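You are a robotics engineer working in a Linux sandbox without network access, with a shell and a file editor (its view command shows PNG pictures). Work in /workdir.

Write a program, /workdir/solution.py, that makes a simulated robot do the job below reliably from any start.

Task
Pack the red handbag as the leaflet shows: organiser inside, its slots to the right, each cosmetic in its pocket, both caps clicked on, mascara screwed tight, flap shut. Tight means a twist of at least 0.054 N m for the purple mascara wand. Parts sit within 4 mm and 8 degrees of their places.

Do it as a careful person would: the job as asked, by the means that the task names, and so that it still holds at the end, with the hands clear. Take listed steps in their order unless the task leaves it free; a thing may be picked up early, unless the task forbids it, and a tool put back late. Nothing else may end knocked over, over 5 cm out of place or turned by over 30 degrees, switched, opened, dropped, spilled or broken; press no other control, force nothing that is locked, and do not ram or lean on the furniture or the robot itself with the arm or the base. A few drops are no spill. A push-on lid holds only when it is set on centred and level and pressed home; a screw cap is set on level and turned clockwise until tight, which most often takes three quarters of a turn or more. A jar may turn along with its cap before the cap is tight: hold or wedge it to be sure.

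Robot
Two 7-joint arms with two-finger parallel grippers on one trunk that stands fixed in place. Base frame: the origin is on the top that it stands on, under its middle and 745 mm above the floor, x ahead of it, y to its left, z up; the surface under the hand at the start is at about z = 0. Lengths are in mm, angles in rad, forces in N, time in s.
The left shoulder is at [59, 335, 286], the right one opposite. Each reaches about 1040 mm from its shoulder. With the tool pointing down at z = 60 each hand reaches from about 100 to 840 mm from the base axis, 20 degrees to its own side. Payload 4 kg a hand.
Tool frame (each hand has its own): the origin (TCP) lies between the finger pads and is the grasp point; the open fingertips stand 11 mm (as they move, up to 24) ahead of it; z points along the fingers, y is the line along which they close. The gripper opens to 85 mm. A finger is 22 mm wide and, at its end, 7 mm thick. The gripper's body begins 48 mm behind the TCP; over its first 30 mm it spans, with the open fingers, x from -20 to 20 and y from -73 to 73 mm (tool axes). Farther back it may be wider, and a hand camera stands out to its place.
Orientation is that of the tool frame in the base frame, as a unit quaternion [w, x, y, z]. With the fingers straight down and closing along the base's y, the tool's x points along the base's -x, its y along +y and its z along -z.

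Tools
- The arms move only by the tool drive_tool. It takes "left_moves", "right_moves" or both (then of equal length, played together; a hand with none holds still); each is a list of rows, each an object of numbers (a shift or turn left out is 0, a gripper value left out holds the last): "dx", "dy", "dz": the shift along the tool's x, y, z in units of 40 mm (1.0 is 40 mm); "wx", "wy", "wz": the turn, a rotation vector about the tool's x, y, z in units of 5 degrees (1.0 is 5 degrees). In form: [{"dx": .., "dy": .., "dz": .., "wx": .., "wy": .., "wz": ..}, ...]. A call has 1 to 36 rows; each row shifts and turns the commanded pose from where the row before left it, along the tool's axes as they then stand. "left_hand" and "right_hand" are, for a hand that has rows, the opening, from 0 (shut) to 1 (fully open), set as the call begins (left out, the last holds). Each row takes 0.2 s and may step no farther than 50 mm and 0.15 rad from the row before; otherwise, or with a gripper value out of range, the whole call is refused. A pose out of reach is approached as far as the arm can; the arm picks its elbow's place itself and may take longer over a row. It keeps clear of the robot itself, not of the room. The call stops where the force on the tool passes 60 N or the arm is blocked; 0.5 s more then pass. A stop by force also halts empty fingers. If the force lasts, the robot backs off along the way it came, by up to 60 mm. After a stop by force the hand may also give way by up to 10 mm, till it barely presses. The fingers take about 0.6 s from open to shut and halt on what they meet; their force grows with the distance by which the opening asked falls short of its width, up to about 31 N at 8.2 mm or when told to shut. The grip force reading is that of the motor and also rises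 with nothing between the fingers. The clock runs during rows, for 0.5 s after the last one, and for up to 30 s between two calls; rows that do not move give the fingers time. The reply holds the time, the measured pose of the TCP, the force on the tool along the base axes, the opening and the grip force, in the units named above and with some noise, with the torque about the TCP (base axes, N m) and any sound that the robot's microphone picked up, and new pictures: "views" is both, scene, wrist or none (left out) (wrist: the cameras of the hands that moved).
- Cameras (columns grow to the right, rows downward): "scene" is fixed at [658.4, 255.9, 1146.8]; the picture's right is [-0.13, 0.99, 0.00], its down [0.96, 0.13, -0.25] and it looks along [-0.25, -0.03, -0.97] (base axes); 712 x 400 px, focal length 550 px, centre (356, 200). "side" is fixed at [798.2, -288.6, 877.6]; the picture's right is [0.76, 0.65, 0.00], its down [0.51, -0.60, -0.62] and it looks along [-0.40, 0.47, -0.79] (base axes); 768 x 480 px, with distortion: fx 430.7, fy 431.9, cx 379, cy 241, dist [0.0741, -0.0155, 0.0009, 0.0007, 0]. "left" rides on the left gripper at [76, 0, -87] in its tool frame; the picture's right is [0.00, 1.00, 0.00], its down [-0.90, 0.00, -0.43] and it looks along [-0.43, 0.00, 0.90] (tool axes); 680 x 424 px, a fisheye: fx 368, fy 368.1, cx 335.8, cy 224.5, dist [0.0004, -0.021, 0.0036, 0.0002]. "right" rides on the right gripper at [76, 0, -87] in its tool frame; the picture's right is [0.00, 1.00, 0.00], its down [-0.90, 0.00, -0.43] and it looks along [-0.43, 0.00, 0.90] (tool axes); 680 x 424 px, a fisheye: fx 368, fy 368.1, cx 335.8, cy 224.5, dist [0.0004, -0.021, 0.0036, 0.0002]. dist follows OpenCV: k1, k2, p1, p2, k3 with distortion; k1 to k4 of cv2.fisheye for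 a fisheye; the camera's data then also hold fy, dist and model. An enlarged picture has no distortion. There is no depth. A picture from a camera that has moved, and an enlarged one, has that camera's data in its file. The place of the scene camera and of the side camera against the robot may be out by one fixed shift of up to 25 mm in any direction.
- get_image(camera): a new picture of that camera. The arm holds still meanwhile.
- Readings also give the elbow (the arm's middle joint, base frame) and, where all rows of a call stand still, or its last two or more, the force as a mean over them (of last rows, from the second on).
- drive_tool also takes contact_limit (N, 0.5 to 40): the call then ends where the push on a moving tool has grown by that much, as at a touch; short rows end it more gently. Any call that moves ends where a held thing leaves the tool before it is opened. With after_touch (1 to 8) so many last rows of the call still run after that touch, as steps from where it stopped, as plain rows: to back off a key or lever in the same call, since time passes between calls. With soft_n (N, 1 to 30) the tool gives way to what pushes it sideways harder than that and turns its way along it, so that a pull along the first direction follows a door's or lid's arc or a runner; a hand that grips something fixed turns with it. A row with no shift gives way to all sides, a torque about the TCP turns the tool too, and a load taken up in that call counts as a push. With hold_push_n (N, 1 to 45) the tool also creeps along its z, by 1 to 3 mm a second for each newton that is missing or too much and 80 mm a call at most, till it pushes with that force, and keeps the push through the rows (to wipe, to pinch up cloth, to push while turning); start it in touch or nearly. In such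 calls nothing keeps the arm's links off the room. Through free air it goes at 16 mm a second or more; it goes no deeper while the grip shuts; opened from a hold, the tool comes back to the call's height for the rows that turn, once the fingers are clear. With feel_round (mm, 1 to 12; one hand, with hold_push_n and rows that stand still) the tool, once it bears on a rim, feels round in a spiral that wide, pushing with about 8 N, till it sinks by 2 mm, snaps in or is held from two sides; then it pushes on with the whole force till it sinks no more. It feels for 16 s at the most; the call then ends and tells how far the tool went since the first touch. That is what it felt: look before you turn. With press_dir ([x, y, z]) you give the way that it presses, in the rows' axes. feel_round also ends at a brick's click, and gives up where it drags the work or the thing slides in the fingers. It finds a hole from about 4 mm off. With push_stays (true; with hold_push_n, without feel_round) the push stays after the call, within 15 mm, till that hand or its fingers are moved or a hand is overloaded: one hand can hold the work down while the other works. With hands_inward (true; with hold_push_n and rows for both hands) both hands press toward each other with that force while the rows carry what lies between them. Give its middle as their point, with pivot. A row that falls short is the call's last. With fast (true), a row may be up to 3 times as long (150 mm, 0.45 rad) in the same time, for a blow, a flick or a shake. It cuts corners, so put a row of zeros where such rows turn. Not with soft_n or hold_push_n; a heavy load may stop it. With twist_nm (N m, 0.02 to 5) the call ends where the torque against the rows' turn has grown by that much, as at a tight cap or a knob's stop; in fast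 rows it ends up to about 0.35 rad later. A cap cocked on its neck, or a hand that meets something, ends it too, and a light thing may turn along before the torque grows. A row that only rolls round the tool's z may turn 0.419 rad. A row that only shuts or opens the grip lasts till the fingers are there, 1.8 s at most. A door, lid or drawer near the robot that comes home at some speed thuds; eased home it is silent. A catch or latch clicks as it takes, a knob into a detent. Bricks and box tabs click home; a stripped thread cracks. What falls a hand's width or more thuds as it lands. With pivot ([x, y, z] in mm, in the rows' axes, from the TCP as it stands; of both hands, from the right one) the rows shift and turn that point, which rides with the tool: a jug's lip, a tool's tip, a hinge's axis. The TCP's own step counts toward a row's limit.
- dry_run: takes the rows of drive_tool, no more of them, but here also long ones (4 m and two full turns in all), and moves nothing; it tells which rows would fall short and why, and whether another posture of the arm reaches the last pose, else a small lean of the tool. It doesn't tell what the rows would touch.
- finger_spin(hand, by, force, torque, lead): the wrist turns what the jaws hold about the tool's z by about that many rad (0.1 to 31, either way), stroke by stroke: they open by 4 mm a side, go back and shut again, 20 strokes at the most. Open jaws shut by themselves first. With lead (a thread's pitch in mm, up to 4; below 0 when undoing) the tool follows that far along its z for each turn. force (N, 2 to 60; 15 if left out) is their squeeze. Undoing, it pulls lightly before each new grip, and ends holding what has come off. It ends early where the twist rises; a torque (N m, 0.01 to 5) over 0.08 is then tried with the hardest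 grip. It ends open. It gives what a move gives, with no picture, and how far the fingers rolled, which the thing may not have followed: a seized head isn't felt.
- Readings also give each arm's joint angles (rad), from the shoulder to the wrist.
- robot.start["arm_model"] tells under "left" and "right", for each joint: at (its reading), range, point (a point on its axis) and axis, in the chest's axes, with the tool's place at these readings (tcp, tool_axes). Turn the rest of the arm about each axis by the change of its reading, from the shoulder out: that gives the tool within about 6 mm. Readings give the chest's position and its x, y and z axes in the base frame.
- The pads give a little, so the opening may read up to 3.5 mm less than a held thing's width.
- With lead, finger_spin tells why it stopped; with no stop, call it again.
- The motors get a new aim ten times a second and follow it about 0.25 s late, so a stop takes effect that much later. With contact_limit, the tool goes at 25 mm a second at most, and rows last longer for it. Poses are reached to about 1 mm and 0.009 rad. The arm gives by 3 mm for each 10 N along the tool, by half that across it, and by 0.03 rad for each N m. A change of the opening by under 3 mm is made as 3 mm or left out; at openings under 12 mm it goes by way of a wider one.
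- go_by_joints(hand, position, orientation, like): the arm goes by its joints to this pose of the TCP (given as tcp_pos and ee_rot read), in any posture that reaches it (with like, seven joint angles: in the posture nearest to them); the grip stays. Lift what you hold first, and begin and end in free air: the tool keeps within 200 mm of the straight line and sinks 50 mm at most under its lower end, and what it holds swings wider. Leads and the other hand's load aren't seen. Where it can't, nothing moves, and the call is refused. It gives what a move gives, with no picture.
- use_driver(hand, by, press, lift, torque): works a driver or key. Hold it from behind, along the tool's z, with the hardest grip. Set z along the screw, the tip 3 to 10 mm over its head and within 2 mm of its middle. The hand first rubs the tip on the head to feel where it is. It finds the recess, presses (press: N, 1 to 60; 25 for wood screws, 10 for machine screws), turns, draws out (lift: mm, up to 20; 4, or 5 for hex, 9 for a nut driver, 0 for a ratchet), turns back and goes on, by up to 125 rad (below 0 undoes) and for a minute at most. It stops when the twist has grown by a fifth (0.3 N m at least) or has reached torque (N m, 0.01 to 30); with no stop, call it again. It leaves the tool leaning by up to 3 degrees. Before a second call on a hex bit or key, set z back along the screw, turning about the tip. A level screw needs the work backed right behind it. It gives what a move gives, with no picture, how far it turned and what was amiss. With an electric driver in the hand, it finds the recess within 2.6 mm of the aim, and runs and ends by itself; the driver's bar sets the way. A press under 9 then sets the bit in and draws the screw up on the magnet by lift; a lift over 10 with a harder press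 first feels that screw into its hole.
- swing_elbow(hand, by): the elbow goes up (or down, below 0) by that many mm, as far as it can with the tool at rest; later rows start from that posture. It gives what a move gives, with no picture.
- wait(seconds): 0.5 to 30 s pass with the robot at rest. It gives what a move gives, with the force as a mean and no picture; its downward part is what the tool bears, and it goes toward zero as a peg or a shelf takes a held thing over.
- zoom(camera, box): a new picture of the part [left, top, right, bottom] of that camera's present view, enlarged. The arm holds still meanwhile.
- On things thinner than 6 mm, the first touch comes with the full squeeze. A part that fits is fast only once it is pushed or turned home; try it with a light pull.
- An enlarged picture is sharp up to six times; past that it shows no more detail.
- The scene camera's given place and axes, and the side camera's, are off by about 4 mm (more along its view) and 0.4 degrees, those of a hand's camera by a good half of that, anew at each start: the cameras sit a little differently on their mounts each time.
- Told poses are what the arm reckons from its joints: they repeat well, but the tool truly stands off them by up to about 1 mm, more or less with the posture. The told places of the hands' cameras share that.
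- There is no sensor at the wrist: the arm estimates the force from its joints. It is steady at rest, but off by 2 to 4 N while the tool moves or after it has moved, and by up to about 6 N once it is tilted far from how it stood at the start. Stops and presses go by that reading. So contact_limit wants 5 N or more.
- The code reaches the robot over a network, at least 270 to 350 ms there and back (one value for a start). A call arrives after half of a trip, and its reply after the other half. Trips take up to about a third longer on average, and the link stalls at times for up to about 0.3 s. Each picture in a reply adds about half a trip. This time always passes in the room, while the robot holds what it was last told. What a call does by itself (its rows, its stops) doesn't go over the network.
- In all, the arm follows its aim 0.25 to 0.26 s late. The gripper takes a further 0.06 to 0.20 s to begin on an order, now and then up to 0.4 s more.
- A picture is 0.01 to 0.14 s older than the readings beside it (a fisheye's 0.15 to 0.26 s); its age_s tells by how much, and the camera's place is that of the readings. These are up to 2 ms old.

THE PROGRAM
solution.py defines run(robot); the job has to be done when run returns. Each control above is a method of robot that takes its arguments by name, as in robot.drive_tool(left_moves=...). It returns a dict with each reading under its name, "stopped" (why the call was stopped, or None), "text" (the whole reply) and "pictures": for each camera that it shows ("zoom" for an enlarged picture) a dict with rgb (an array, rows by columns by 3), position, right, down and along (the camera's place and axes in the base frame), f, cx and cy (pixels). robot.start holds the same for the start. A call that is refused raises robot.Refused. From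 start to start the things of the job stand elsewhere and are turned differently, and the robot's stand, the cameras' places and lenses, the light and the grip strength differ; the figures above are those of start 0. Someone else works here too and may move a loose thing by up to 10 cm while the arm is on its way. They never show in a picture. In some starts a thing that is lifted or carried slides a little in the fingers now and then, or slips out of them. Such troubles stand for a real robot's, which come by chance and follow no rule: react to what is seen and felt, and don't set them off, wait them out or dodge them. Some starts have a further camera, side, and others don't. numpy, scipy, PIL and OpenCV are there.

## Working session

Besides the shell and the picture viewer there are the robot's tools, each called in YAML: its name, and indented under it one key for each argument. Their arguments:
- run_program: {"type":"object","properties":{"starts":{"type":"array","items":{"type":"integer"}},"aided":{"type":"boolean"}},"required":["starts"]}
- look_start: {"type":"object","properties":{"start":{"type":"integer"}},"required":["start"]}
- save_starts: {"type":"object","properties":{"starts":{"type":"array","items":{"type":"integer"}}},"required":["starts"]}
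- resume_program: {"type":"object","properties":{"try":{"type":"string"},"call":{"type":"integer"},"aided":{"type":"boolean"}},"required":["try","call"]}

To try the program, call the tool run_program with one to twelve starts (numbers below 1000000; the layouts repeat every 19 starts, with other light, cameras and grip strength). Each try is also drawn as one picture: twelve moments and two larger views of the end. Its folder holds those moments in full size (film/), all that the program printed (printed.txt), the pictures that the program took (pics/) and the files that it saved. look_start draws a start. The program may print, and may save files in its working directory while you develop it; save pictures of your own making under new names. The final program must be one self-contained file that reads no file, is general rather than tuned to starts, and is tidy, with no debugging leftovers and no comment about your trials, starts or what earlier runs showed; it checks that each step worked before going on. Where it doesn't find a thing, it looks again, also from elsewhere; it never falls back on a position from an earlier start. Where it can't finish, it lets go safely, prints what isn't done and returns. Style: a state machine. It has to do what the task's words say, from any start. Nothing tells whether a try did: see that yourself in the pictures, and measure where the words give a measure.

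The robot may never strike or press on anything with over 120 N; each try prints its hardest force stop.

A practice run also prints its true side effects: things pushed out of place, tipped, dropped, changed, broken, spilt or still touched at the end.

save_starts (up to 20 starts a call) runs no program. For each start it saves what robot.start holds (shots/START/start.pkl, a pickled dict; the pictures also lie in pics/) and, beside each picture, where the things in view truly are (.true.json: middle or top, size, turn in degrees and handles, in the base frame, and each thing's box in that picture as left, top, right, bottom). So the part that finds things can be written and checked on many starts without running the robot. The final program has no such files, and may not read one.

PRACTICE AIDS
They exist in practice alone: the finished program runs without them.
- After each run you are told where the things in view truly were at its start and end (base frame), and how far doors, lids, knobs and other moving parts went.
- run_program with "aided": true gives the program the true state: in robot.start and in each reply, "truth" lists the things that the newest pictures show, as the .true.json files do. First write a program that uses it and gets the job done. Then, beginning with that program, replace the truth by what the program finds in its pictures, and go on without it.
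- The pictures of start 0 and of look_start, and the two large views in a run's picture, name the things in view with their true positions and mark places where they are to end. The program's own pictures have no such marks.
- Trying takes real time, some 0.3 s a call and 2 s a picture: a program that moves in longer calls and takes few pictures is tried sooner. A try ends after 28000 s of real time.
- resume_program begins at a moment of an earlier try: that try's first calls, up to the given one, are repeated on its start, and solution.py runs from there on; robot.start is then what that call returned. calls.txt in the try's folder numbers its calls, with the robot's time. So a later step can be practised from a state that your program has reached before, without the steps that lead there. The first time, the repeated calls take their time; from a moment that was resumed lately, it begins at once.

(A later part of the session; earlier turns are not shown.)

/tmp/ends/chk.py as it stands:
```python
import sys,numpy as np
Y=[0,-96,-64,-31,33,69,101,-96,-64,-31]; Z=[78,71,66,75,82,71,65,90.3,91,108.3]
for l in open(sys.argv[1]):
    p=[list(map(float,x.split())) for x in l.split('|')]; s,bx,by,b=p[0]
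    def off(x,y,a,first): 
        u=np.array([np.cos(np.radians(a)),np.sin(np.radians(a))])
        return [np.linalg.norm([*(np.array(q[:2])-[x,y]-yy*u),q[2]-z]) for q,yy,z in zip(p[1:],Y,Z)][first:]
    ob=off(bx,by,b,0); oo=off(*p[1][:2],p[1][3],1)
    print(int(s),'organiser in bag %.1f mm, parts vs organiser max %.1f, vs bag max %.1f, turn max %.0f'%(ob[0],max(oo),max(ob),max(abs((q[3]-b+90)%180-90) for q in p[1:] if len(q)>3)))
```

run_program:
  starts: [247,248,249,250,251,252,254,255,256,257,258,259]

```text
start 247: the program ran to its end; ended at 850 s after 427 calls; force stops 0; side effects: none; picture: runs/082_start247/film.png
truly, at the start (base frame, mm): red handbag middle [355.0, 292.0, 80.0], turned 90.0 degrees; beige organiser middle [251.0, 34.0, 72.0], turned 90.0 degrees; gold lipstick middle [371.0, -38.0, 46.0], turned 90.0 degrees; purple mascara middle [371.0, 32.0, 41.0], turned 90.0 degrees; teal perfume spray middle [523.0, 239.0, 40.0], turned 43.0 degrees; orange serum bottle middle [415.0, 493.0, 69.0], turned 90.0 degrees; pink highlighter carton middle [305.0, 512.0, 46.0], turned 90.0 degrees; black blusher compact middle [305.0, 592.0, 40.0], turned 90.0 degrees; gold lipstick cap middle [463.0, -108.0, 10.0], turned 120.0 degrees; purple mascara wand middle [451.0, 33.0, 70.0], turned 90.0 degrees; teal perfume cap middle [451.0, 103.0, 35.0], turned 90.0 degrees; steel wand stand middle [451.0, 33.0, 49.0], turned 90.0 degrees; red handbag flap middle [245.0, 292.0, 163.0], turned to 172.0 degrees (shut 0.0, open 172.0); white work board middle [345.0, 292.0, 11.0], turned 90.0 degrees
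truly, at the end (base frame, mm): red handbag middle [356.0, 292.0, 80.0], turned 90.0 degrees; beige organiser middle [355.0, 292.0, 78.0], turned 90.0 degrees; gold lipstick middle [355.0, 195.0, 71.0], turned 124.0 degrees; purple mascara middle [355.0, 229.0, 66.0], turned -139.0 degrees; teal perfume spray middle [355.0, 260.0, 75.0], turned 42.0 degrees; orange serum bottle middle [354.0, 325.0, 82.0], turned 90.0 degrees; pink highlighter carton middle [355.0, 361.0, 71.0], turned 91.0 degrees; black blusher compact middle [355.0, 392.0, 65.0], turned 90.0 degrees; gold lipstick cap middle [355.0, 195.0, 90.0], turned -156.0 degrees; purple mascara wand middle [355.0, 229.0, 91.0], turned -177.0 degrees; teal perfume cap middle [355.0, 260.0, 108.0], turned 90.0 degrees; handbag leaflet middle [40.0, 615.0, 133.0], turned 81.0 degrees; red handbag flap middle [376.0, 292.0, 126.0], turned to -0.0 degrees (shut 0.0, open 172.0)
truly, parts that move: red handbag flap turns from 0 (shut) to 172 (open) degrees: 172 at the start, -0 to 172 on the way, -0 at the end
grasp: the lipstick cap is no longer where it was
The handbag is packed and shut.

start 248: the program ran to its end; ended at 693 s after 352 calls; force stops 0; side effects: none; picture: runs/082_start248/film.png
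truly, at the start (base frame, mm): red handbag middle [374.0, 303.0, 80.0], turned 89.0 degrees; beige organiser middle [263.0, 48.0, 72.0], turned 89.0 degrees; gold lipstick middle [381.0, -27.0, 46.0], turned 89.0 degrees; purple mascara middle [383.0, 43.0, 41.0], turned 89.0 degrees; teal perfume spray middle [385.0, 113.0, 50.0], turned 89.0 degrees; orange serum bottle middle [439.0, 502.0, 69.0], turned 89.0 degrees; pink highlighter carton middle [329.0, 524.0, 46.0], turned 89.0 degrees; black blusher compact middle [331.0, 604.0, 40.0], turned 89.0 degrees; gold lipstick cap middle [461.0, -29.0, 31.0], turned 89.0 degrees; purple mascara wand middle [463.0, 41.0, 70.0], turned 89.0 degrees; teal perfume cap middle [464.0, 111.0, 35.0], turned 89.0 degrees; steel wand stand middle [463.0, 41.0, 49.0], turned 89.0 degrees; red handbag flap middle [264.0, 306.0, 163.0], turned to 172.0 degrees (shut 0.0, open 172.0); white work board middle [364.0, 303.0, 11.0], turned 89.0 degrees
truly, at the end (base frame, mm): red handbag middle [375.0, 301.0, 80.0], turned 90.0 degrees; beige organiser middle [375.0, 302.0, 78.0], turned 90.0 degrees; gold lipstick middle [375.0, 205.0, 71.0], turned 123.0 degrees; purple mascara middle [376.0, 238.0, 66.0], turned -163.0 degrees; teal perfume spray middle [375.0, 270.0, 75.0], turned 89.0 degrees; orange serum bottle middle [376.0, 336.0, 82.0], turned 88.0 degrees; pink highlighter carton middle [376.0, 372.0, 71.0], turned 90.0 degrees; black blusher compact middle [376.0, 403.0, 65.0], turned 90.0 degrees; gold lipstick cap middle [375.0, 205.0, 90.0], turned 104.0 degrees; purple mascara wand middle [376.0, 238.0, 91.0], turned -175.0 degrees; teal perfume cap middle [375.0, 270.0, 108.0], turned 92.0 degrees; red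 handbag flap middle [396.0, 301.0, 126.0], turned to -0.0 degrees (shut 0.0, open 172.0); handbag leaflet middle [3.0, 657.0, 133.0], turned 100.0 degrees
truly, parts that move: red handbag flap turns from 0 (shut) to 172 (open) degrees: 172 at the start, -0 to 172 on the way, -0 at the end
The handbag is packed and shut.

start 249: the program ran to its end; ended at 791 s after 408 calls; force stops 0; side effects: none; picture: runs/082_start249/film.png
truly, at the start (base frame, mm): red handbag middle [366.0, 314.0, 80.0], turned 91.0 degrees; beige organiser middle [264.0, 55.0, 72.0], turned 91.0 degrees; gold lipstick middle [385.0, -15.0, 46.0], turned 91.0 degrees; purple mascara middle [384.0, 55.0, 41.0], turned 91.0 degrees; teal perfume spray middle [383.0, 125.0, 50.0], turned 91.0 degrees; orange serum bottle middle [423.0, 515.0, 69.0], turned 91.0 degrees; pink highlighter carton middle [313.0, 534.0, 46.0], turned 91.0 degrees; black blusher compact middle [312.0, 614.0, 40.0], turned 91.0 degrees; gold lipstick cap middle [481.0, -76.0, 10.0], turned -66.0 degrees; purple mascara wand middle [464.0, 56.0, 70.0], turned 91.0 degrees; teal perfume cap middle [463.0, 126.0, 35.0], turned 91.0 degrees; steel wand stand middle [464.0, 56.0, 49.0], turned 91.0 degrees; red handbag flap middle [256.0, 313.0, 163.0], turned to 172.0 degrees (shut 0.0, open 172.0); white work board middle [356.0, 314.0, 11.0], turned 91.0 degrees
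truly, at the end (base frame, mm): red handbag middle [366.0, 314.0, 80.0], turned 91.0 degrees; beige organiser middle [366.0, 315.0, 78.0], turned 91.0 degrees; gold lipstick middle [367.0, 219.0, 71.0], turned 124.0 degrees; purple mascara middle [367.0, 252.0, 66.0], turned -179.0 degrees; teal perfume spray middle [367.0, 284.0, 75.0], turned 91.0 degrees; orange serum bottle middle [366.0, 349.0, 82.0], turned 82.0 degrees; pink highlighter carton middle [366.0, 385.0, 71.0], turned 91.0 degrees; black blusher compact middle [366.0, 416.0, 65.0], turned 91.0 degrees; gold lipstick cap middle [367.0, 219.0, 90.0], turned -127.0 degrees; purple mascara wand middle [367.0, 252.0, 91.0], turned 169.0 degrees; teal perfume cap middle [367.0, 284.0, 109.0], turned 90.0 degrees; red handbag flap middle [387.0, 315.0, 126.0], turned to -0.0 degrees (shut 0.0, open 172.0); handbag leaflet middle [-5.0, 620.0, 133.0], turned 85.0 degrees
truly, parts that move: red handbag flap turns from 0 (shut) to 172 (open) degrees: 172 at the start, -0 to 172 on the way, -0 at the end
The handbag is packed and shut.

start 250: the program ran to its end; ended at 750 s after 378 calls; force stops 0; side effects: none; picture: runs/082_start250/film.png
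truly, at the start (base frame, mm): red handbag middle [346.0, 328.0, 80.0], turned 88.0 degrees; beige organiser middle [232.0, 74.0, 72.0], turned 88.0 degrees; gold lipstick middle [417.0, -65.0, 36.0], turned -6.0 degrees; purple mascara middle [351.0, 68.0, 41.0], turned 88.0 degrees; teal perfume spray middle [354.0, 137.0, 50.0], turned 88.0 degrees; orange serum bottle middle [413.0, 526.0, 69.0], turned 88.0 degrees; pink highlighter carton middle [304.0, 550.0, 46.0], turned 88.0 degrees; black blusher compact middle [307.0, 630.0, 40.0], turned 88.0 degrees; gold lipstick cap middle [429.0, -5.0, 31.0], turned 88.0 degrees; purple mascara wand middle [431.0, 65.0, 70.0], turned 88.0 degrees; teal perfume cap middle [434.0, 135.0, 35.0], turned 88.0 degrees; steel wand stand middle [431.0, 65.0, 49.0], turned 88.0 degrees; red handbag flap middle [236.0, 332.0, 163.0], turned to 172.0 degrees (shut 0.0, open 172.0); white work board middle [336.0, 328.0, 11.0], turned 88.0 degrees
truly, at the end (base frame, mm): red handbag middle [346.0, 328.0, 80.0], turned 88.0 degrees; beige organiser middle [346.0, 330.0, 78.0], turned 88.0 degrees; gold lipstick middle [342.0, 233.0, 71.0], turned 29.0 degrees; purple mascara middle [344.0, 266.0, 66.0], turned -161.0 degrees; teal perfume spray middle [345.0, 298.0, 75.0], turned 88.0 degrees; orange serum bottle middle [348.0, 363.0, 82.0], turned 88.0 degrees; pink highlighter carton middle [350.0, 399.0, 71.0], turned 88.0 degrees; black blusher compact middle [350.0, 431.0, 65.0], turned 88.0 degrees; gold lipstick cap middle [342.0, 233.0, 90.0], turned 102.0 degrees; purple mascara wand middle [344.0, 266.0, 91.0], turned -174.0 degrees; teal perfume cap middle [345.0, 298.0, 108.0], turned 88.0 degrees; red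 handbag flap middle [367.0, 327.0, 126.0], turned to -0.0 degrees (shut 0.0, open 172.0); handbag leaflet middle [-34.0, 636.0, 133.0], turned 103.0 degrees
truly, parts that move: red handbag flap turns from 0 (shut) to 172 (open) degrees: 172 at the start, -0 to 172 on the way, -0 at the end
grasp: the organiser is no longer where it was
The handbag is packed and shut.

start 251: the program ran to its end; ended at 851 s after 419 calls; force stops 0; side effects: none; picture: runs/082_start251/film.png
truly, at the start (base frame, mm): red handbag middle [343.0, 327.0, 80.0], turned 88.0 degrees; beige organiser middle [230.0, 73.0, 72.0], turned 88.0 degrees; gold lipstick middle [546.0, 50.0, 9.0], turned 87.0 degrees; purple mascara middle [350.0, 67.0, 41.0], turned 88.0 degrees; teal perfume spray middle [352.0, 137.0, 50.0], turned 88.0 degrees; orange serum bottle middle [410.0, 525.0, 69.0], turned 88.0 degrees; pink highlighter carton middle [301.0, 549.0, 46.0], turned 88.0 degrees; black blusher compact middle [303.0, 629.0, 40.0], turned 88.0 degrees; gold lipstick cap middle [530.0, -73.0, 10.0], turned -127.0 degrees; purple mascara wand middle [430.0, 64.0, 70.0], turned 88.0 degrees; teal perfume cap middle [432.0, 134.0, 35.0], turned 88.0 degrees; steel wand stand middle [430.0, 64.0, 49.0], turned 88.0 degrees; red handbag flap middle [233.0, 331.0, 163.0], turned to 172.0 degrees (shut 0.0, open 172.0); white work board middle [333.0, 328.0, 11.0], turned 88.0 degrees
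truly, at the end (base frame, mm): red handbag middle [344.0, 327.0, 80.0], turned 88.0 degrees; beige organiser middle [344.0, 328.0, 78.0], turned 88.0 degrees; gold lipstick middle [341.0, 231.0, 71.0], turned 50.0 degrees; purple mascara middle [343.0, 264.0, 66.0], turned -160.0 degrees; teal perfume spray middle [343.0, 296.0, 75.0], turned 86.0 degrees; orange serum bottle middle [345.0, 361.0, 82.0], turned 88.0 degrees; pink highlighter carton middle [347.0, 397.0, 71.0], turned 88.0 degrees; black blusher compact middle [348.0, 428.0, 65.0], turned 88.0 degrees; gold lipstick cap middle [341.0, 231.0, 90.0], turned -23.0 degrees; purple mascara wand middle [343.0, 264.0, 91.0], turned -175.0 degrees; teal perfume cap middle [344.0, 297.0, 109.0], turned 88.0 degrees; red handbag flap middle [364.0, 327.0, 126.0], turned to -0.0 degrees (shut 0.0, open 172.0)
truly, parts that move: red handbag flap turns from 0 (shut) to 172 (open) degrees: 172 at the start, -0 to 172 on the way, -0 at the end
The handbag is packed and shut.

start 252: the program ran to its end; ended at 853 s after 401 calls; force stops 0; side effects: none; picture: runs/082_start252/film.png
truly, at the start (base frame, mm): red handbag middle [368.0, 296.0, 80.0], turned 91.0 degrees; beige organiser middle [270.0, 36.0, 72.0], turned 91.0 degrees; gold lipstick middle [192.0, 40.0, 36.0], turned -35.0 degrees; purple mascara middle [390.0, 37.0, 41.0], turned 91.0 degrees; teal perfume spray middle [138.0, 142.0, 11.0], turned 78.0 degrees; orange serum bottle middle [423.0, 498.0, 69.0], turned 91.0 degrees; pink highlighter carton middle [312.0, 515.0, 46.0], turned 91.0 degrees; black blusher compact middle [310.0, 595.0, 40.0], turned 91.0 degrees; gold lipstick cap middle [472.0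, -31.0, 31.0], turned 91.0 degrees; purple mascara wand middle [470.0, 39.0, 70.0], turned 91.0 degrees; teal perfume cap middle [468.0, 109.0, 35.0], turned 91.0 degrees; steel wand stand middle [470.0, 39.0, 49.0], turned 91.0 degrees; red handbag flap middle [258.0, 293.0, 163.0], turned to 172.0 degrees (shut 0.0, open 172.0); white work board middle [358.0, 296.0, 11.0], turned 91.0 degrees
truly, at the end (base frame, mm): red handbag middle [368.0, 296.0, 80.0], turned 92.0 degrees; beige organiser middle [368.0, 297.0, 78.0], turned 91.0 degrees; gold lipstick middle [371.0, 200.0, 71.0], turned 12.0 degrees; purple mascara middle [370.0, 233.0, 66.0], turned -143.0 degrees; teal perfume spray middle [369.0, 266.0, 75.0], turned -9.0 degrees; orange serum bottle middle [368.0, 330.0, 82.0], turned 91.0 degrees; pink highlighter carton middle [367.0, 366.0, 71.0], turned 92.0 degrees; black blusher compact middle [366.0, 398.0, 65.0], turned 91.0 degrees; gold lipstick cap middle [371.0, 200.0, 90.0], turned 122.0 degrees; purple mascara wand middle [370.0, 233.0, 91.0], turned 180.0 degrees; teal perfume cap middle [369.0, 265.0, 109.0], turned 92.0 degrees; red handbag flap middle [389.0, 297.0, 126.0], turned to -0.0 degrees (shut 0.0, open 172.0); handbag leaflet middle [-3.0, 679.0, 133.0], turned 97.0 degrees
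truly, parts that move: red handbag flap turns from 0 (shut) to 172 (open) degrees: 172 at the start, -0 to 172 on the way, -0 at the end
The handbag is packed and shut.

start 254: the program ran to its end; ended at 789 s after 394 calls; force stops 0; side effects: none; picture: runs/082_start254/film.png
truly, at the start (base frame, mm): red handbag middle [355.0, 301.0, 80.0], turned 88.0 degrees; beige organiser middle [239.0, 47.0, 72.0], turned 88.0 degrees; gold lipstick middle [516.0, 202.0, 36.0], turned 77.0 degrees; purple mascara middle [359.0, 41.0, 41.0], turned 88.0 degrees; teal perfume spray middle [362.0, 110.0, 50.0], turned 88.0 degrees; orange serum bottle middle [423.0, 498.0, 69.0], turned 88.0 degrees; pink highlighter carton middle [314.0, 523.0, 46.0], turned 88.0 degrees; black blusher compact middle [317.0, 603.0, 40.0], turned 88.0 degrees; gold lipstick cap middle [467.0, -111.0, 10.0], turned -64.0 degrees; purple mascara wand middle [439.0, 37.0, 70.0], turned 88.0 degrees; teal perfume cap middle [442.0, 107.0, 35.0], turned 88.0 degrees; steel wand stand middle [439.0, 37.0, 49.0], turned 88.0 degrees; red handbag flap middle [245.0, 305.0, 163.0], turned to 172.0 degrees (shut 0.0, open 172.0); white work board middle [345.0, 301.0, 11.0], turned 88.0 degrees
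truly, at the end (base frame, mm): red handbag middle [355.0, 301.0, 80.0], turned 88.0 degrees; beige organiser middle [355.0, 301.0, 78.0], turned 87.0 degrees; gold lipstick middle [351.0, 205.0, 71.0], turned 78.0 degrees; purple mascara middle [353.0, 238.0, 66.0], turned 114.0 degrees; teal perfume spray middle [354.0, 269.0, 75.0], turned 87.0 degrees; orange serum bottle middle [357.0, 335.0, 82.0], turned 87.0 degrees; pink highlighter carton middle [359.0, 370.0, 71.0], turned 88.0 degrees; black blusher compact middle [360.0, 402.0, 65.0], turned 88.0 degrees; gold lipstick cap middle [351.0, 205.0, 90.0], turned -63.0 degrees; purple mascara wand middle [353.0, 238.0, 91.0], turned 101.0 degrees; teal perfume cap middle [355.0, 270.0, 109.0], turned 84.0 degrees; red handbag flap middle [376.0, 300.0, 126.0], turned to -0.0 degrees (shut 0.0, open 172.0); handbag leaflet middle [-5.0, 634.0, 133.0], turned 74.0 degrees
truly, parts that move: red handbag flap turns from 0 (shut) to 172 (open) degrees: 172 at the start, -0 to 172 on the way, -0 at the end
grasp: the perfume cap is not between the fingers
The handbag is packed and shut.

start 255: the program ran to its end; ended at 750 s after 359 calls; force stops 0; side effects: none; picture: runs/082_start255/film.png
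truly, at the start (base frame, mm): red handbag middle [343.0, 310.0, 80.0], turned 86.0 degrees; beige organiser middle [221.0, 59.0, 72.0], turned 86.0 degrees; gold lipstick middle [336.0, -21.0, 46.0], turned 86.0 degrees; purple mascara middle [340.0, 49.0, 41.0], turned 86.0 degrees; teal perfume spray middle [345.0, 119.0, 50.0], turned 86.0 degrees; orange serum bottle middle [417.0, 505.0, 69.0], turned 86.0 degrees; pink highlighter carton middle [308.0, 533.0, 46.0], turned 86.0 degrees; black blusher compact middle [314.0, 612.0, 40.0], turned 86.0 degrees; gold lipstick cap middle [415.0, -26.0, 31.0], turned 86.0 degrees; purple mascara wand middle [420.0, 44.0, 70.0], turned 86.0 degrees; teal perfume cap middle [425.0, 114.0, 35.0], turned 86.0 degrees; steel wand stand middle [420.0, 44.0, 49.0], turned 86.0 degrees; red handbag flap middle [233.0, 317.0, 163.0], turned to 172.0 degrees (shut 0.0, open 172.0); white work board middle [333.0, 310.0, 11.0], turned 86.0 degrees
truly, at the end (base frame, mm): red handbag middle [344.0, 310.0, 80.0], turned 86.0 degrees; beige organiser middle [343.0, 311.0, 78.0], turned 86.0 degrees; gold lipstick middle [336.0, 215.0, 71.0], turned 119.0 degrees; purple mascara middle [339.0, 248.0, 66.0], turned 150.0 degrees; teal perfume spray middle [341.0, 279.0, 75.0], turned 86.0 degrees; orange serum bottle middle [345.0, 345.0, 82.0], turned 86.0 degrees; pink highlighter carton middle [347.0, 379.0, 71.0], turned 86.0 degrees; black blusher compact middle [350.0, 412.0, 65.0], turned 87.0 degrees; gold lipstick cap middle [336.0, 215.0, 90.0], turned 101.0 degrees; purple mascara wand middle [339.0, 248.0, 91.0], turned 136.0 degrees; teal perfume cap middle [341.0, 279.0, 108.0], turned 86.0 degrees; red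 handbag flap middle [365.0, 309.0, 126.0], turned to -0.0 degrees (shut 0.0, open 172.0); handbag leaflet middle [-21.0, 662.0, 133.0], turned 91.0 degrees
truly, parts that move: red handbag flap turns from 0 (shut) to 172 (open) degrees: 172 at the start, -0 to 172 on the way, -0 at the end
The handbag is packed and shut.

start 256: the program ran to its end; ended at 833 s after 422 calls; force stops 0; side effects: none; picture: runs/082_start256/film.png
truly, at the start (base frame, mm): red handbag middle [313.0, 305.0, 80.0], turned 89.0 degrees; beige organiser middle [201.0, 49.0, 72.0], turned 89.0 degrees; gold lipstick middle [320.0, -25.0, 46.0], turned 89.0 degrees; purple mascara middle [321.0, 45.0, 41.0], turned 89.0 degrees; teal perfume spray middle [323.0, 115.0, 50.0], turned 89.0 degrees; orange serum bottle middle [374.0, 504.0, 69.0], turned 89.0 degrees; pink highlighter carton middle [265.0, 526.0, 46.0], turned 89.0 degrees; black blusher compact middle [266.0, 606.0, 40.0], turned 89.0 degrees; gold lipstick cap middle [454.0, -90.0, 9.0], turned -81.0 degrees; purple mascara wand middle [401.0, 43.0, 70.0], turned 89.0 degrees; teal perfume cap middle [403.0, 113.0, 35.0], turned 89.0 degrees; red handbag flap middle [203.0, 308.0, 163.0], turned to 172.0 degrees (shut 0.0, open 172.0); white work board middle [301.0, 305.0, 11.0], turned 89.0 degrees; steel wand stand middle [401.0, 43.0, 49.0], turned 89.0 degrees
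truly, at the end (base frame, mm): red handbag middle [314.0, 305.0, 80.0], turned 89.0 degrees; beige organiser middle [313.0, 304.0, 78.0], turned 89.0 degrees; gold lipstick middle [312.0, 207.0, 71.0], turned 124.0 degrees; purple mascara middle [313.0, 240.0, 66.0], turned -160.0 degrees; teal perfume spray middle [313.0, 273.0, 75.0], turned 89.0 degrees; orange serum bottle middle [314.0, 337.0, 82.0], turned 90.0 degrees; pink highlighter carton middle [315.0, 373.0, 71.0], turned 89.0 degrees; black blusher compact middle [316.0, 405.0, 65.0], turned 89.0 degrees; gold lipstick cap middle [312.0, 207.0, 90.0], turned -9.0 degrees; purple mascara wand middle [313.0, 240.0, 91.0], turned 162.0 degrees; teal perfume cap middle [313.0, 273.0, 109.0], turned 89.0 degrees; red handbag flap middle [334.0, 304.0, 126.0], turned to -0.0 degrees (shut 0.0, open 172.0)
truly, parts that move: red handbag flap turns from 0 (shut) to 172 (open) degrees: 172 at the start, -0 to 172 on the way, -0 at the end
The handbag is packed and shut.

start 257: the program ran to its end; ended at 880 s after 416 calls; force stops 0; side effects: none; picture: runs/082_start257/film.png
truly, at the start (base frame, mm): red handbag middle [437.0, 191.0, 80.0], turned 44.0 degrees; beige organiser middle [178.0, 87.0, 72.0], turned 44.0 degrees; gold lipstick middle [210.0, -49.0, 46.0], turned 44.0 degrees; purple mascara middle [260.0, -1.0, 41.0], turned 44.0 degrees; teal perfume spray middle [300.0, 313.0, 40.0], turned -170.0 degrees; orange serum bottle middle [622.0, 287.0, 69.0], turned 44.0 degrees; pink highlighter carton middle [560.0, 380.0, 46.0], turned 44.0 degrees; black blusher compact middle [617.0, 435.0, 40.0], turned 44.0 degrees; gold lipstick cap middle [265.0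, -107.0, 31.0], turned 44.0 degrees; purple mascara wand middle [316.0, -58.0, 70.0], turned 44.0 degrees; teal perfume cap middle [366.0, -10.0, 35.0], turned 44.0 degrees; red handbag flap middle [360.0, 270.0, 163.0], turned to 172.0 degrees (shut 0.0, open 172.0); handbag leaflet middle [289.0, 597.0, 133.0], turned 50.0 degrees; steel wand stand middle [316.0, -58.0, 49.0], turned 44.0 degrees; white work board middle [430.0, 198.0, 11.0], turned 44.0 degrees
truly, at the end (base frame, mm): red handbag middle [437.0, 191.0, 80.0], turned 44.0 degrees; beige organiser middle [436.0, 190.0, 78.0], turned 44.0 degrees; gold lipstick middle [368.0, 123.0, 71.0], turned 31.0 degrees; purple mascara middle [391.0, 146.0, 66.0], turned 69.0 degrees; teal perfume spray middle [414.0, 169.0, 75.0], turned 154.0 degrees; orange serum bottle middle [460.0, 213.0, 82.0], turned 44.0 degrees; pink highlighter carton middle [486.0, 238.0, 71.0], turned 44.0 degrees; black blusher compact middle [508.0, 261.0, 65.0], turned 45.0 degrees; gold lipstick cap middle [368.0, 123.0, 90.0], turned 45.0 degrees; purple mascara wand middle [391.0, 146.0, 91.0], turned 69.0 degrees; teal perfume cap middle [414.0, 169.0, 108.0], turned 44.0 degrees; handbag leaflet middle [289.0, 597.0, 133.0], turned 50.0 degrees
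truly, parts that move: red handbag flap turns from 0 (shut) to 172 (open) degrees: 172 at the start, -0 to 172 on the way, -0 at the end
set_down: the perfume slipped out of the fingers
The handbag is packed and shut.

start 258: the program ran to its end; ended at 735 s after 369 calls; force stops 0; side effects: none; picture: runs/082_start258/film.png
truly, at the start (base frame, mm): red handbag middle [337.0, 303.0, 80.0], turned 86.0 degrees; beige organiser middle [215.0, 53.0, 72.0], turned 86.0 degrees; gold lipstick middle [473.0, -77.0, 36.0], turned 103.0 degrees; purple mascara middle [335.0, 43.0, 41.0], turned 86.0 degrees; teal perfume spray middle [340.0, 113.0, 50.0], turned 86.0 degrees; orange serum bottle middle [411.0, 499.0, 69.0], turned 86.0 degrees; pink highlighter carton middle [302.0, 526.0, 46.0], turned 86.0 degrees; black blusher compact middle [308.0, 606.0, 40.0], turned 86.0 degrees; gold lipstick cap middle [410.0, -33.0, 31.0], turned 86.0 degrees; purple mascara wand middle [415.0, 37.0, 70.0], turned 86.0 degrees; teal perfume cap middle [420.0, 107.0, 35.0], turned 86.0 degrees; steel wand stand middle [415.0, 37.0, 49.0], turned 86.0 degrees; red handbag flap middle [228.0, 310.0, 163.0], turned to 172.0 degrees (shut 0.0, open 172.0); white work board middle [327.0, 304.0, 11.0], turned 86.0 degrees
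truly, at the end (base frame, mm): red handbag middle [338.0, 303.0, 80.0], turned 86.0 degrees; beige organiser middle [338.0, 302.0, 78.0], turned 86.0 degrees; gold lipstick middle [332.0, 206.0, 71.0], turned 121.0 degrees; purple mascara middle [334.0, 238.0, 66.0], turned -160.0 degrees; teal perfume spray middle [336.0, 272.0, 75.0], turned 87.0 degrees; orange serum bottle middle [341.0, 336.0, 82.0], turned 86.0 degrees; pink highlighter carton middle [344.0, 371.0, 71.0], turned 86.0 degrees; black blusher compact middle [346.0, 403.0, 65.0], turned 87.0 degrees; gold lipstick cap middle [332.0, 206.0, 90.0], turned 116.0 degrees; purple mascara wand middle [334.0, 238.0, 91.0], turned 160.0 degrees; teal perfume cap middle [337.0, 272.0, 109.0], turned 86.0 degrees; red handbag flap middle [358.0, 302.0, 126.0], turned to -0.0 degrees (shut 0.0, open 172.0); handbag leaflet middle [-35.0, 609.0, 133.0], turned 86.0 degrees
truly, parts that move: red handbag flap turns from 0 (shut) to 172 (open) degrees: 172 at the start, -0 to 172 on the way, -0 at the end
The handbag is packed and shut.

start 259: the program ran to its end; ended at 850 s after 424 calls; force stops 0; side effects: none; picture: runs/082_start259/film.png
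truly, at the start (base frame, mm): red handbag middle [360.0, 290.0, 80.0], turned 90.0 degrees; beige organiser middle [255.0, 32.0, 72.0], turned 90.0 degrees; gold lipstick middle [403.0, -101.0, 36.0], turned 13.0 degrees; purple mascara middle [375.0, 30.0, 41.0], turned 90.0 degrees; teal perfume spray middle [375.0, 100.0, 50.0], turned 90.0 degrees; orange serum bottle middle [420.0, 490.0, 69.0], turned 90.0 degrees; pink highlighter carton middle [310.0, 510.0, 46.0], turned 90.0 degrees; black blusher compact middle [310.0, 590.0, 40.0], turned 90.0 degrees; gold lipstick cap middle [528.0, -66.0, 10.0], turned 32.0 degrees; purple mascara wand middle [455.0, 30.0, 70.0], turned 90.0 degrees; teal perfume cap middle [455.0, 100.0, 35.0], turned 90.0 degrees; red handbag flap middle [250.0, 290.0, 163.0], turned to 172.0 degrees (shut 0.0, open 172.0); steel wand stand middle [455.0, 30.0, 49.0], turned 90.0 degrees; white work board middle [350.0, 290.0, 11.0], turned 90.0 degrees
truly, at the end (base frame, mm): red handbag middle [361.0, 290.0, 80.0], turned 90.0 degrees; beige organiser middle [360.0, 289.0, 78.0], turned 90.0 degrees; gold lipstick middle [360.0, 193.0, 71.0], turned 42.0 degrees; purple mascara middle [360.0, 225.0, 66.0], turned -167.0 degrees; teal perfume spray middle [360.0, 258.0, 75.0], turned 90.0 degrees; orange serum bottle middle [361.0, 322.0, 82.0], turned 90.0 degrees; pink highlighter carton middle [361.0, 358.0, 71.0], turned 90.0 degrees; black blusher compact middle [360.0, 390.0, 65.0], turned 90.0 degrees; gold lipstick cap middle [360.0, 192.0, 91.0], turned 18.0 degrees; purple mascara wand middle [360.0, 225.0, 91.0], turned 156.0 degrees; teal perfume cap middle [360.0, 258.0, 108.0], turned 90.0 degrees; handbag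 leaflet middle [6.0, 642.0, 133.0], turned 97.0 degrees; red handbag flap middle [381.0, 290.0, 126.0], turned to -0.0 degrees (shut 0.0, open 172.0)
truly, parts that move: red handbag flap turns from 0 (shut) to 172 (open) degrees: 172 at the start, -0 to 172 on the way, -0 at the end
grasp: the lipstick cap is no longer where it was
The handbag is packed and shut.
```

```bash
cd /workdir && cat > /tmp/ends/082.txt <<'E'
247 356 292 90 | 355 292 78 90 | 355 195 71 | 355 229 66 | 355 260 75 | 354 325 82 | 355 361 71 91 | 355 392 65 90 | 355 195 90 | 355 229 91 | 355 260 108
248 375 301 90 | 375 302 78 90 | 375 205 71 | 376 238 66 | 375 270 75 | 376 336 82 | 376 372 71 90 | 376 403 65 90 | 375 205 90 | 376 238 91 | 375 270 108
249 366 314 91 | 366 315 78 91 | 367 219 71 | 367 252 66 | 367 284 75 | 366 349 82 | 366 385 71 91 | 366 416 65 91 | 367 219 90 | 367 252 91 | 367 284 109
250 346 328 88 | 346 330 78 88 | 342 233 71 | 344 266 66 | 345 298 75 | 348 363 82 | 350 399 71 88 | 350 431 65 88 | 342 233 90 | 344 266 91 | 345 298 108
251 344 327 88 | 344 328 78 88 | 341 231 71 | 343 264 66 | 343 296 75 | 345 361 82 | 347 397 71 88 | 348 428 65 88 | 341 231 90 | 343 264 91 | 344 297 109
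252 368 296 92 | 368 297 78 91 | 371 200 71 | 370 233 66 | 369 266 75 | 368 330 82 | 367 366 71 92 | 366 398 65 91 | 371 200 90 | 370 233 91 | 369 265 109
254 355 301 88 | 355 301 78 87 | 351 205 71 | 353 238 66 | 354 269 75 | 357 335 82 | 359 370 71 88 | 360 402 65 88 | 351 205 90 | 353 238 91 | 355 270 109
255 344 310 86 | 343 311 78 86 | 336 215 71 | 339 248 66 | 341 279 75 | 345 345 82 | 347 379 71 86 | 350 412 65 87 | 336 215 90 | 339 248 91 | 341 279 108
256 314 305 89 | 313 304 78 89 | 312 207 71 | 313 240 66 | 313 273 75 | 314 337 82 | 315 373 71 89 | 316 405 65 89 | 312 207 90 | 313 240 91 | 313 273 109
257 437 191 44 | 436 190 78 44 | 368 123 71 | 391 146 66 | 414 169 75 | 460 213 82 | 486 238 71 44 | 508 261 65 45 | 368 123 90 | 391 146 91 | 414 169 108
258 338 303 86 | 338 302 78 86 | 332 206 71 | 334 238 66 | 336 272 75 | 341 336 82 | 344 371 71 86 | 346 403 65 87 | 332 206 90 | 334 238 91 | 337 272 109
259 361 290 90 | 360 289 78 90 | 360 193 71 | 360 225 66 | 360 258 75 | 361 322 82 | 361 358 71 90 | 360 390 65 90 | 360 192 91 | 360 225 91 | 360 258 108
E
python /tmp/ends/chk.py /tmp/ends/082.txt; grep -n -E "^(SERUM|PERFUME|LIPSTICK|MASCARA|CARTON|COMPACT|WAND)[A-Z_]* *=" -A1 solution.py; cmp solution.py runs/082_start259/solution.py && echo "same file as tried"; for s in 247 248 249 250 251 252 254 255 256 257 258 259; do echo -n "$s spin calls: "; grep -c finger_spin runs/082_start$s/calls.txt; done; grep finger_spin runs/082_start249/calls.txt; grep -n -i "serum" shots/*/*/*.true.json 2>/dev/null | head -2 | cut -c1-300
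```

```text
247 organiser in bag 1.0 mm, parts vs organiser max 1.0, vs bag max 2.0, turn max 1
248 organiser in bag 1.0 mm, parts vs organiser max 1.4, vs bag max 2.2, turn max 0
249 organiser in bag 1.0 mm, parts vs organiser max 1.8, vs bag max 2.3, turn max 0
250 organiser in bag 2.0 mm, parts vs organiser max 1.6, vs bag max 2.6, turn max 0
251 organiser in bag 1.0 mm, parts vs organiser max 1.3, vs bag max 1.6, turn max 0
252 organiser in bag 1.0 mm, parts vs organiser max 1.7, vs bag max 1.9, turn max 1
254 organiser in bag 0.0 mm, parts vs organiser max 1.8, vs bag max 1.6, turn max 1
255 organiser in bag 1.4 mm, parts vs organiser max 1.2, vs bag max 2.5, turn max 1
256 organiser in bag 1.4 mm, parts vs organiser max 1.3, vs bag max 2.1, turn max 0
257 organiser in bag 1.4 mm, parts vs organiser max 1.1, vs bag max 1.7, turn max 1
258 organiser in bag 1.0 mm, parts vs organiser max 1.6, vs bag max 1.4, turn max 1
259 organiser in bag 1.4 mm, parts vs organiser max 1.2, vs bag max 2.3, turn max 0
643:LIPSTICK = Turned("lipstick", "gold", [(0, 34, 9.5, 9.5, "gold"), (34, 56.5, 6.9, 6.9, "gold"), (56.5, 65, 5.7, 5.7, "red"),
644-                                       (65, 71, 5.7, 2.0, "red")], 43.0, QUARTER)
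645:MASCARA = Turned("mascara", "purple", [(0, 62, 8.0, 8.0, "purple")], 46.0, QUARTER, hollow=(62.0, 3.5))
646:PERFUME = Turned("perfume", "teal", [(0, 60, 11.5, 11.5, "teal"), (60, 72, 7.6, 7.6, None), (72, 79, 6.2, 6.2, None),
647-                                     (79, 80, 6.2, 5.4, None)], 44.0, -QUARTER)
648:SERUM = Turned("serum", "orange", [(0, 50, 14.0, 14.0, "orange"), (50, 55, 13.0, 9.0, "orange"), (55, 69, 9.5, 9.5, None),
649-                                   (69, 93, 6.0, 6.0, None)], 57.0, QUARTER)
650:LIPSTICK_CAP = Turned("lipstick cap", "gold", [(0, 42, 9.5, 9.5, "gold")], 28.0, QUARTER, hollow=(0.0, 7.0))
651:PERFUME_CAP = Turned("perfume cap", "teal", [(0, 26, 11.5, 11.5, "teal")], 10.0, -QUARTER, hollow=(0.0, 7.5))
652:WAND = Turned("mascara wand", "purple", [(0, 18, 2.6, 2.6, "black"), (18, 48, 1.6, 1.6, "black"), (48, 83, 8.0, 8.0, "purple")],
653-              69.0, -QUARTER)
654:CARTON = Slab("highlighter carton", "pink", (23.0, 8.0), 72.0, 0.5, [((0, 0, 54), 0.0, 16.0), ((0, 0, 54), QUARTER, 46.0)])
655:COMPACT = Slab("blusher compact", "black", (22.0, 6.0), 60.0, 3.8, [((0, -5, 47), -QUARTER, 44.0), ((0, 0, 42), 0.0, 12.0)])
656-BOARD = Slab("work board", None, (160.0, 380.0), BOARD_TOP)
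same file as tried
247 spin calls: 0
248 spin calls: 0
249 spin calls: 0
250 spin calls: 0
251 spin calls: 0
252 spin calls: 0
254 spin calls: 0
255 spin calls: 0
256 spin calls: 0
257 spin calls: 0
258 spin calls: 0
259 spin calls: 0
shots/0/pics/000_left.true.json:1:{"time_s": 0.0, "things": [{"name": "red handbag", "centre": [355.0, 292.0, 80.0], "size": [250.0, 90.0, 115.0], "yaw": 90.0, "tilt": 0, "foot_top_z": [22.0, 137.0], "box": [-46, 3, 201, 165]}, {"name": "beige organiser", "centre": [251.0, 34.0, 72.0], "size": [232.
shots/0/pics/000_right.true.json:1:{"time_s": 0.0, "things": [{"name": "red handbag", "centre": [355.0, 292.0, 80.0], "size": [250.0, 90.0, 115.0], "yaw": 90.0, "tilt": 0, "foot_top_z": [22.0, 137.0], "box": [472, 77, 697, 204]}, {"name": "beige organiser", "centre": [251.0, 34.0, 72.0], "size": [23
```

View /workdir/runs/082_start257/film.png

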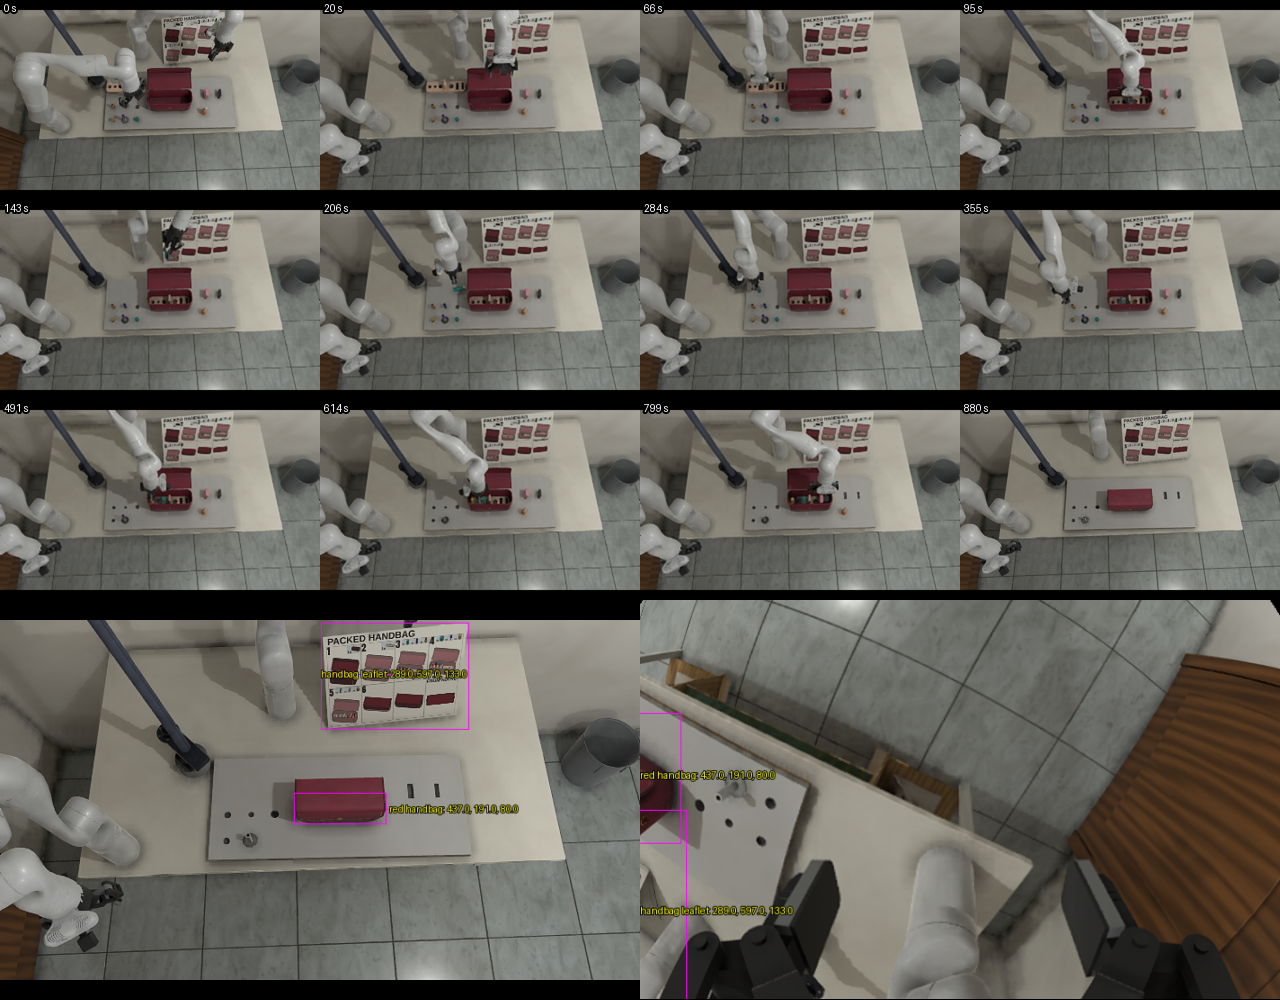

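View /workdir/runs/082_start249/film.png

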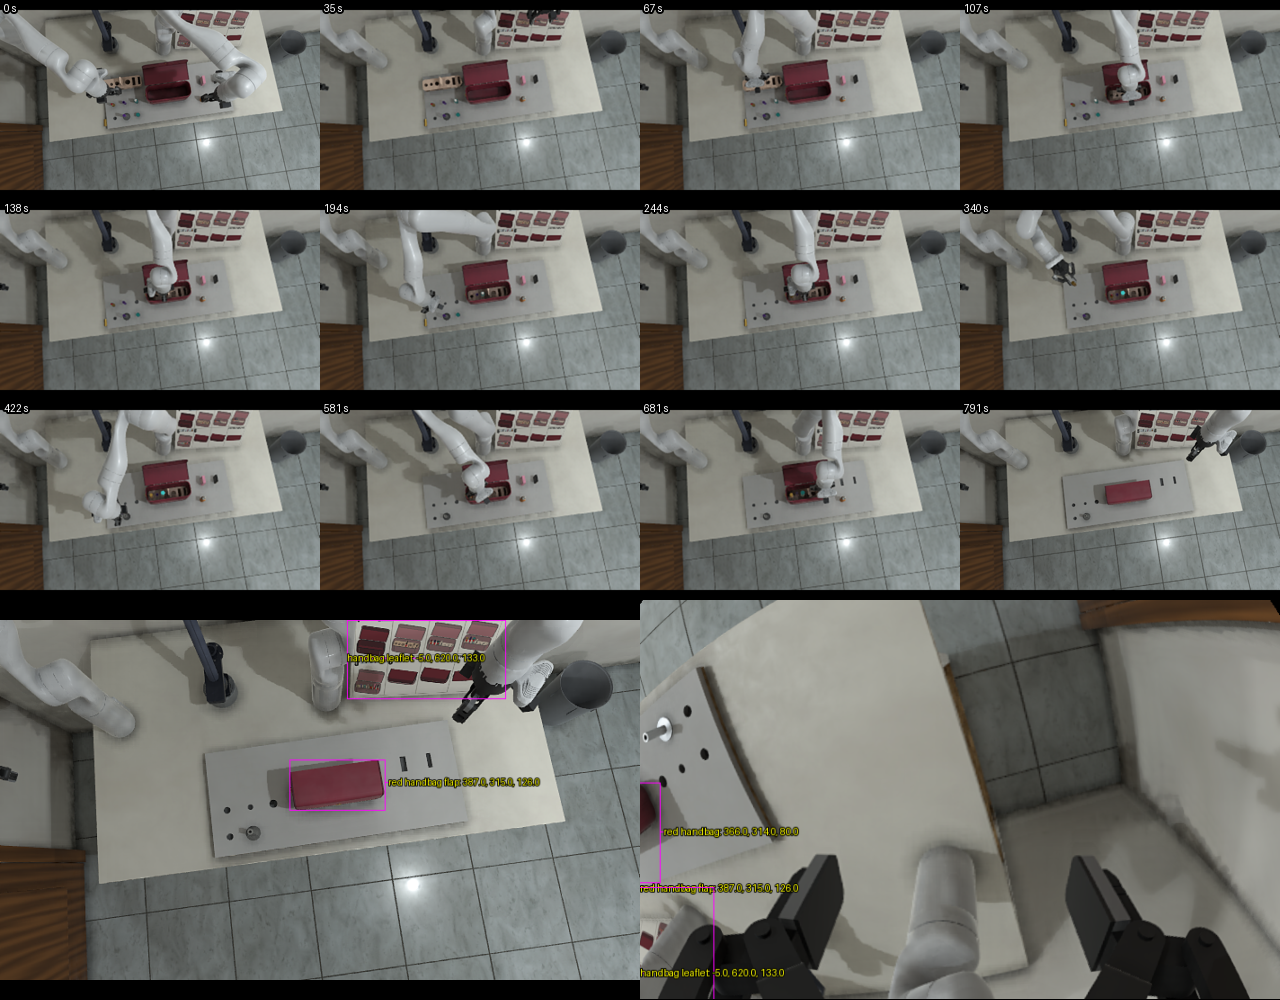

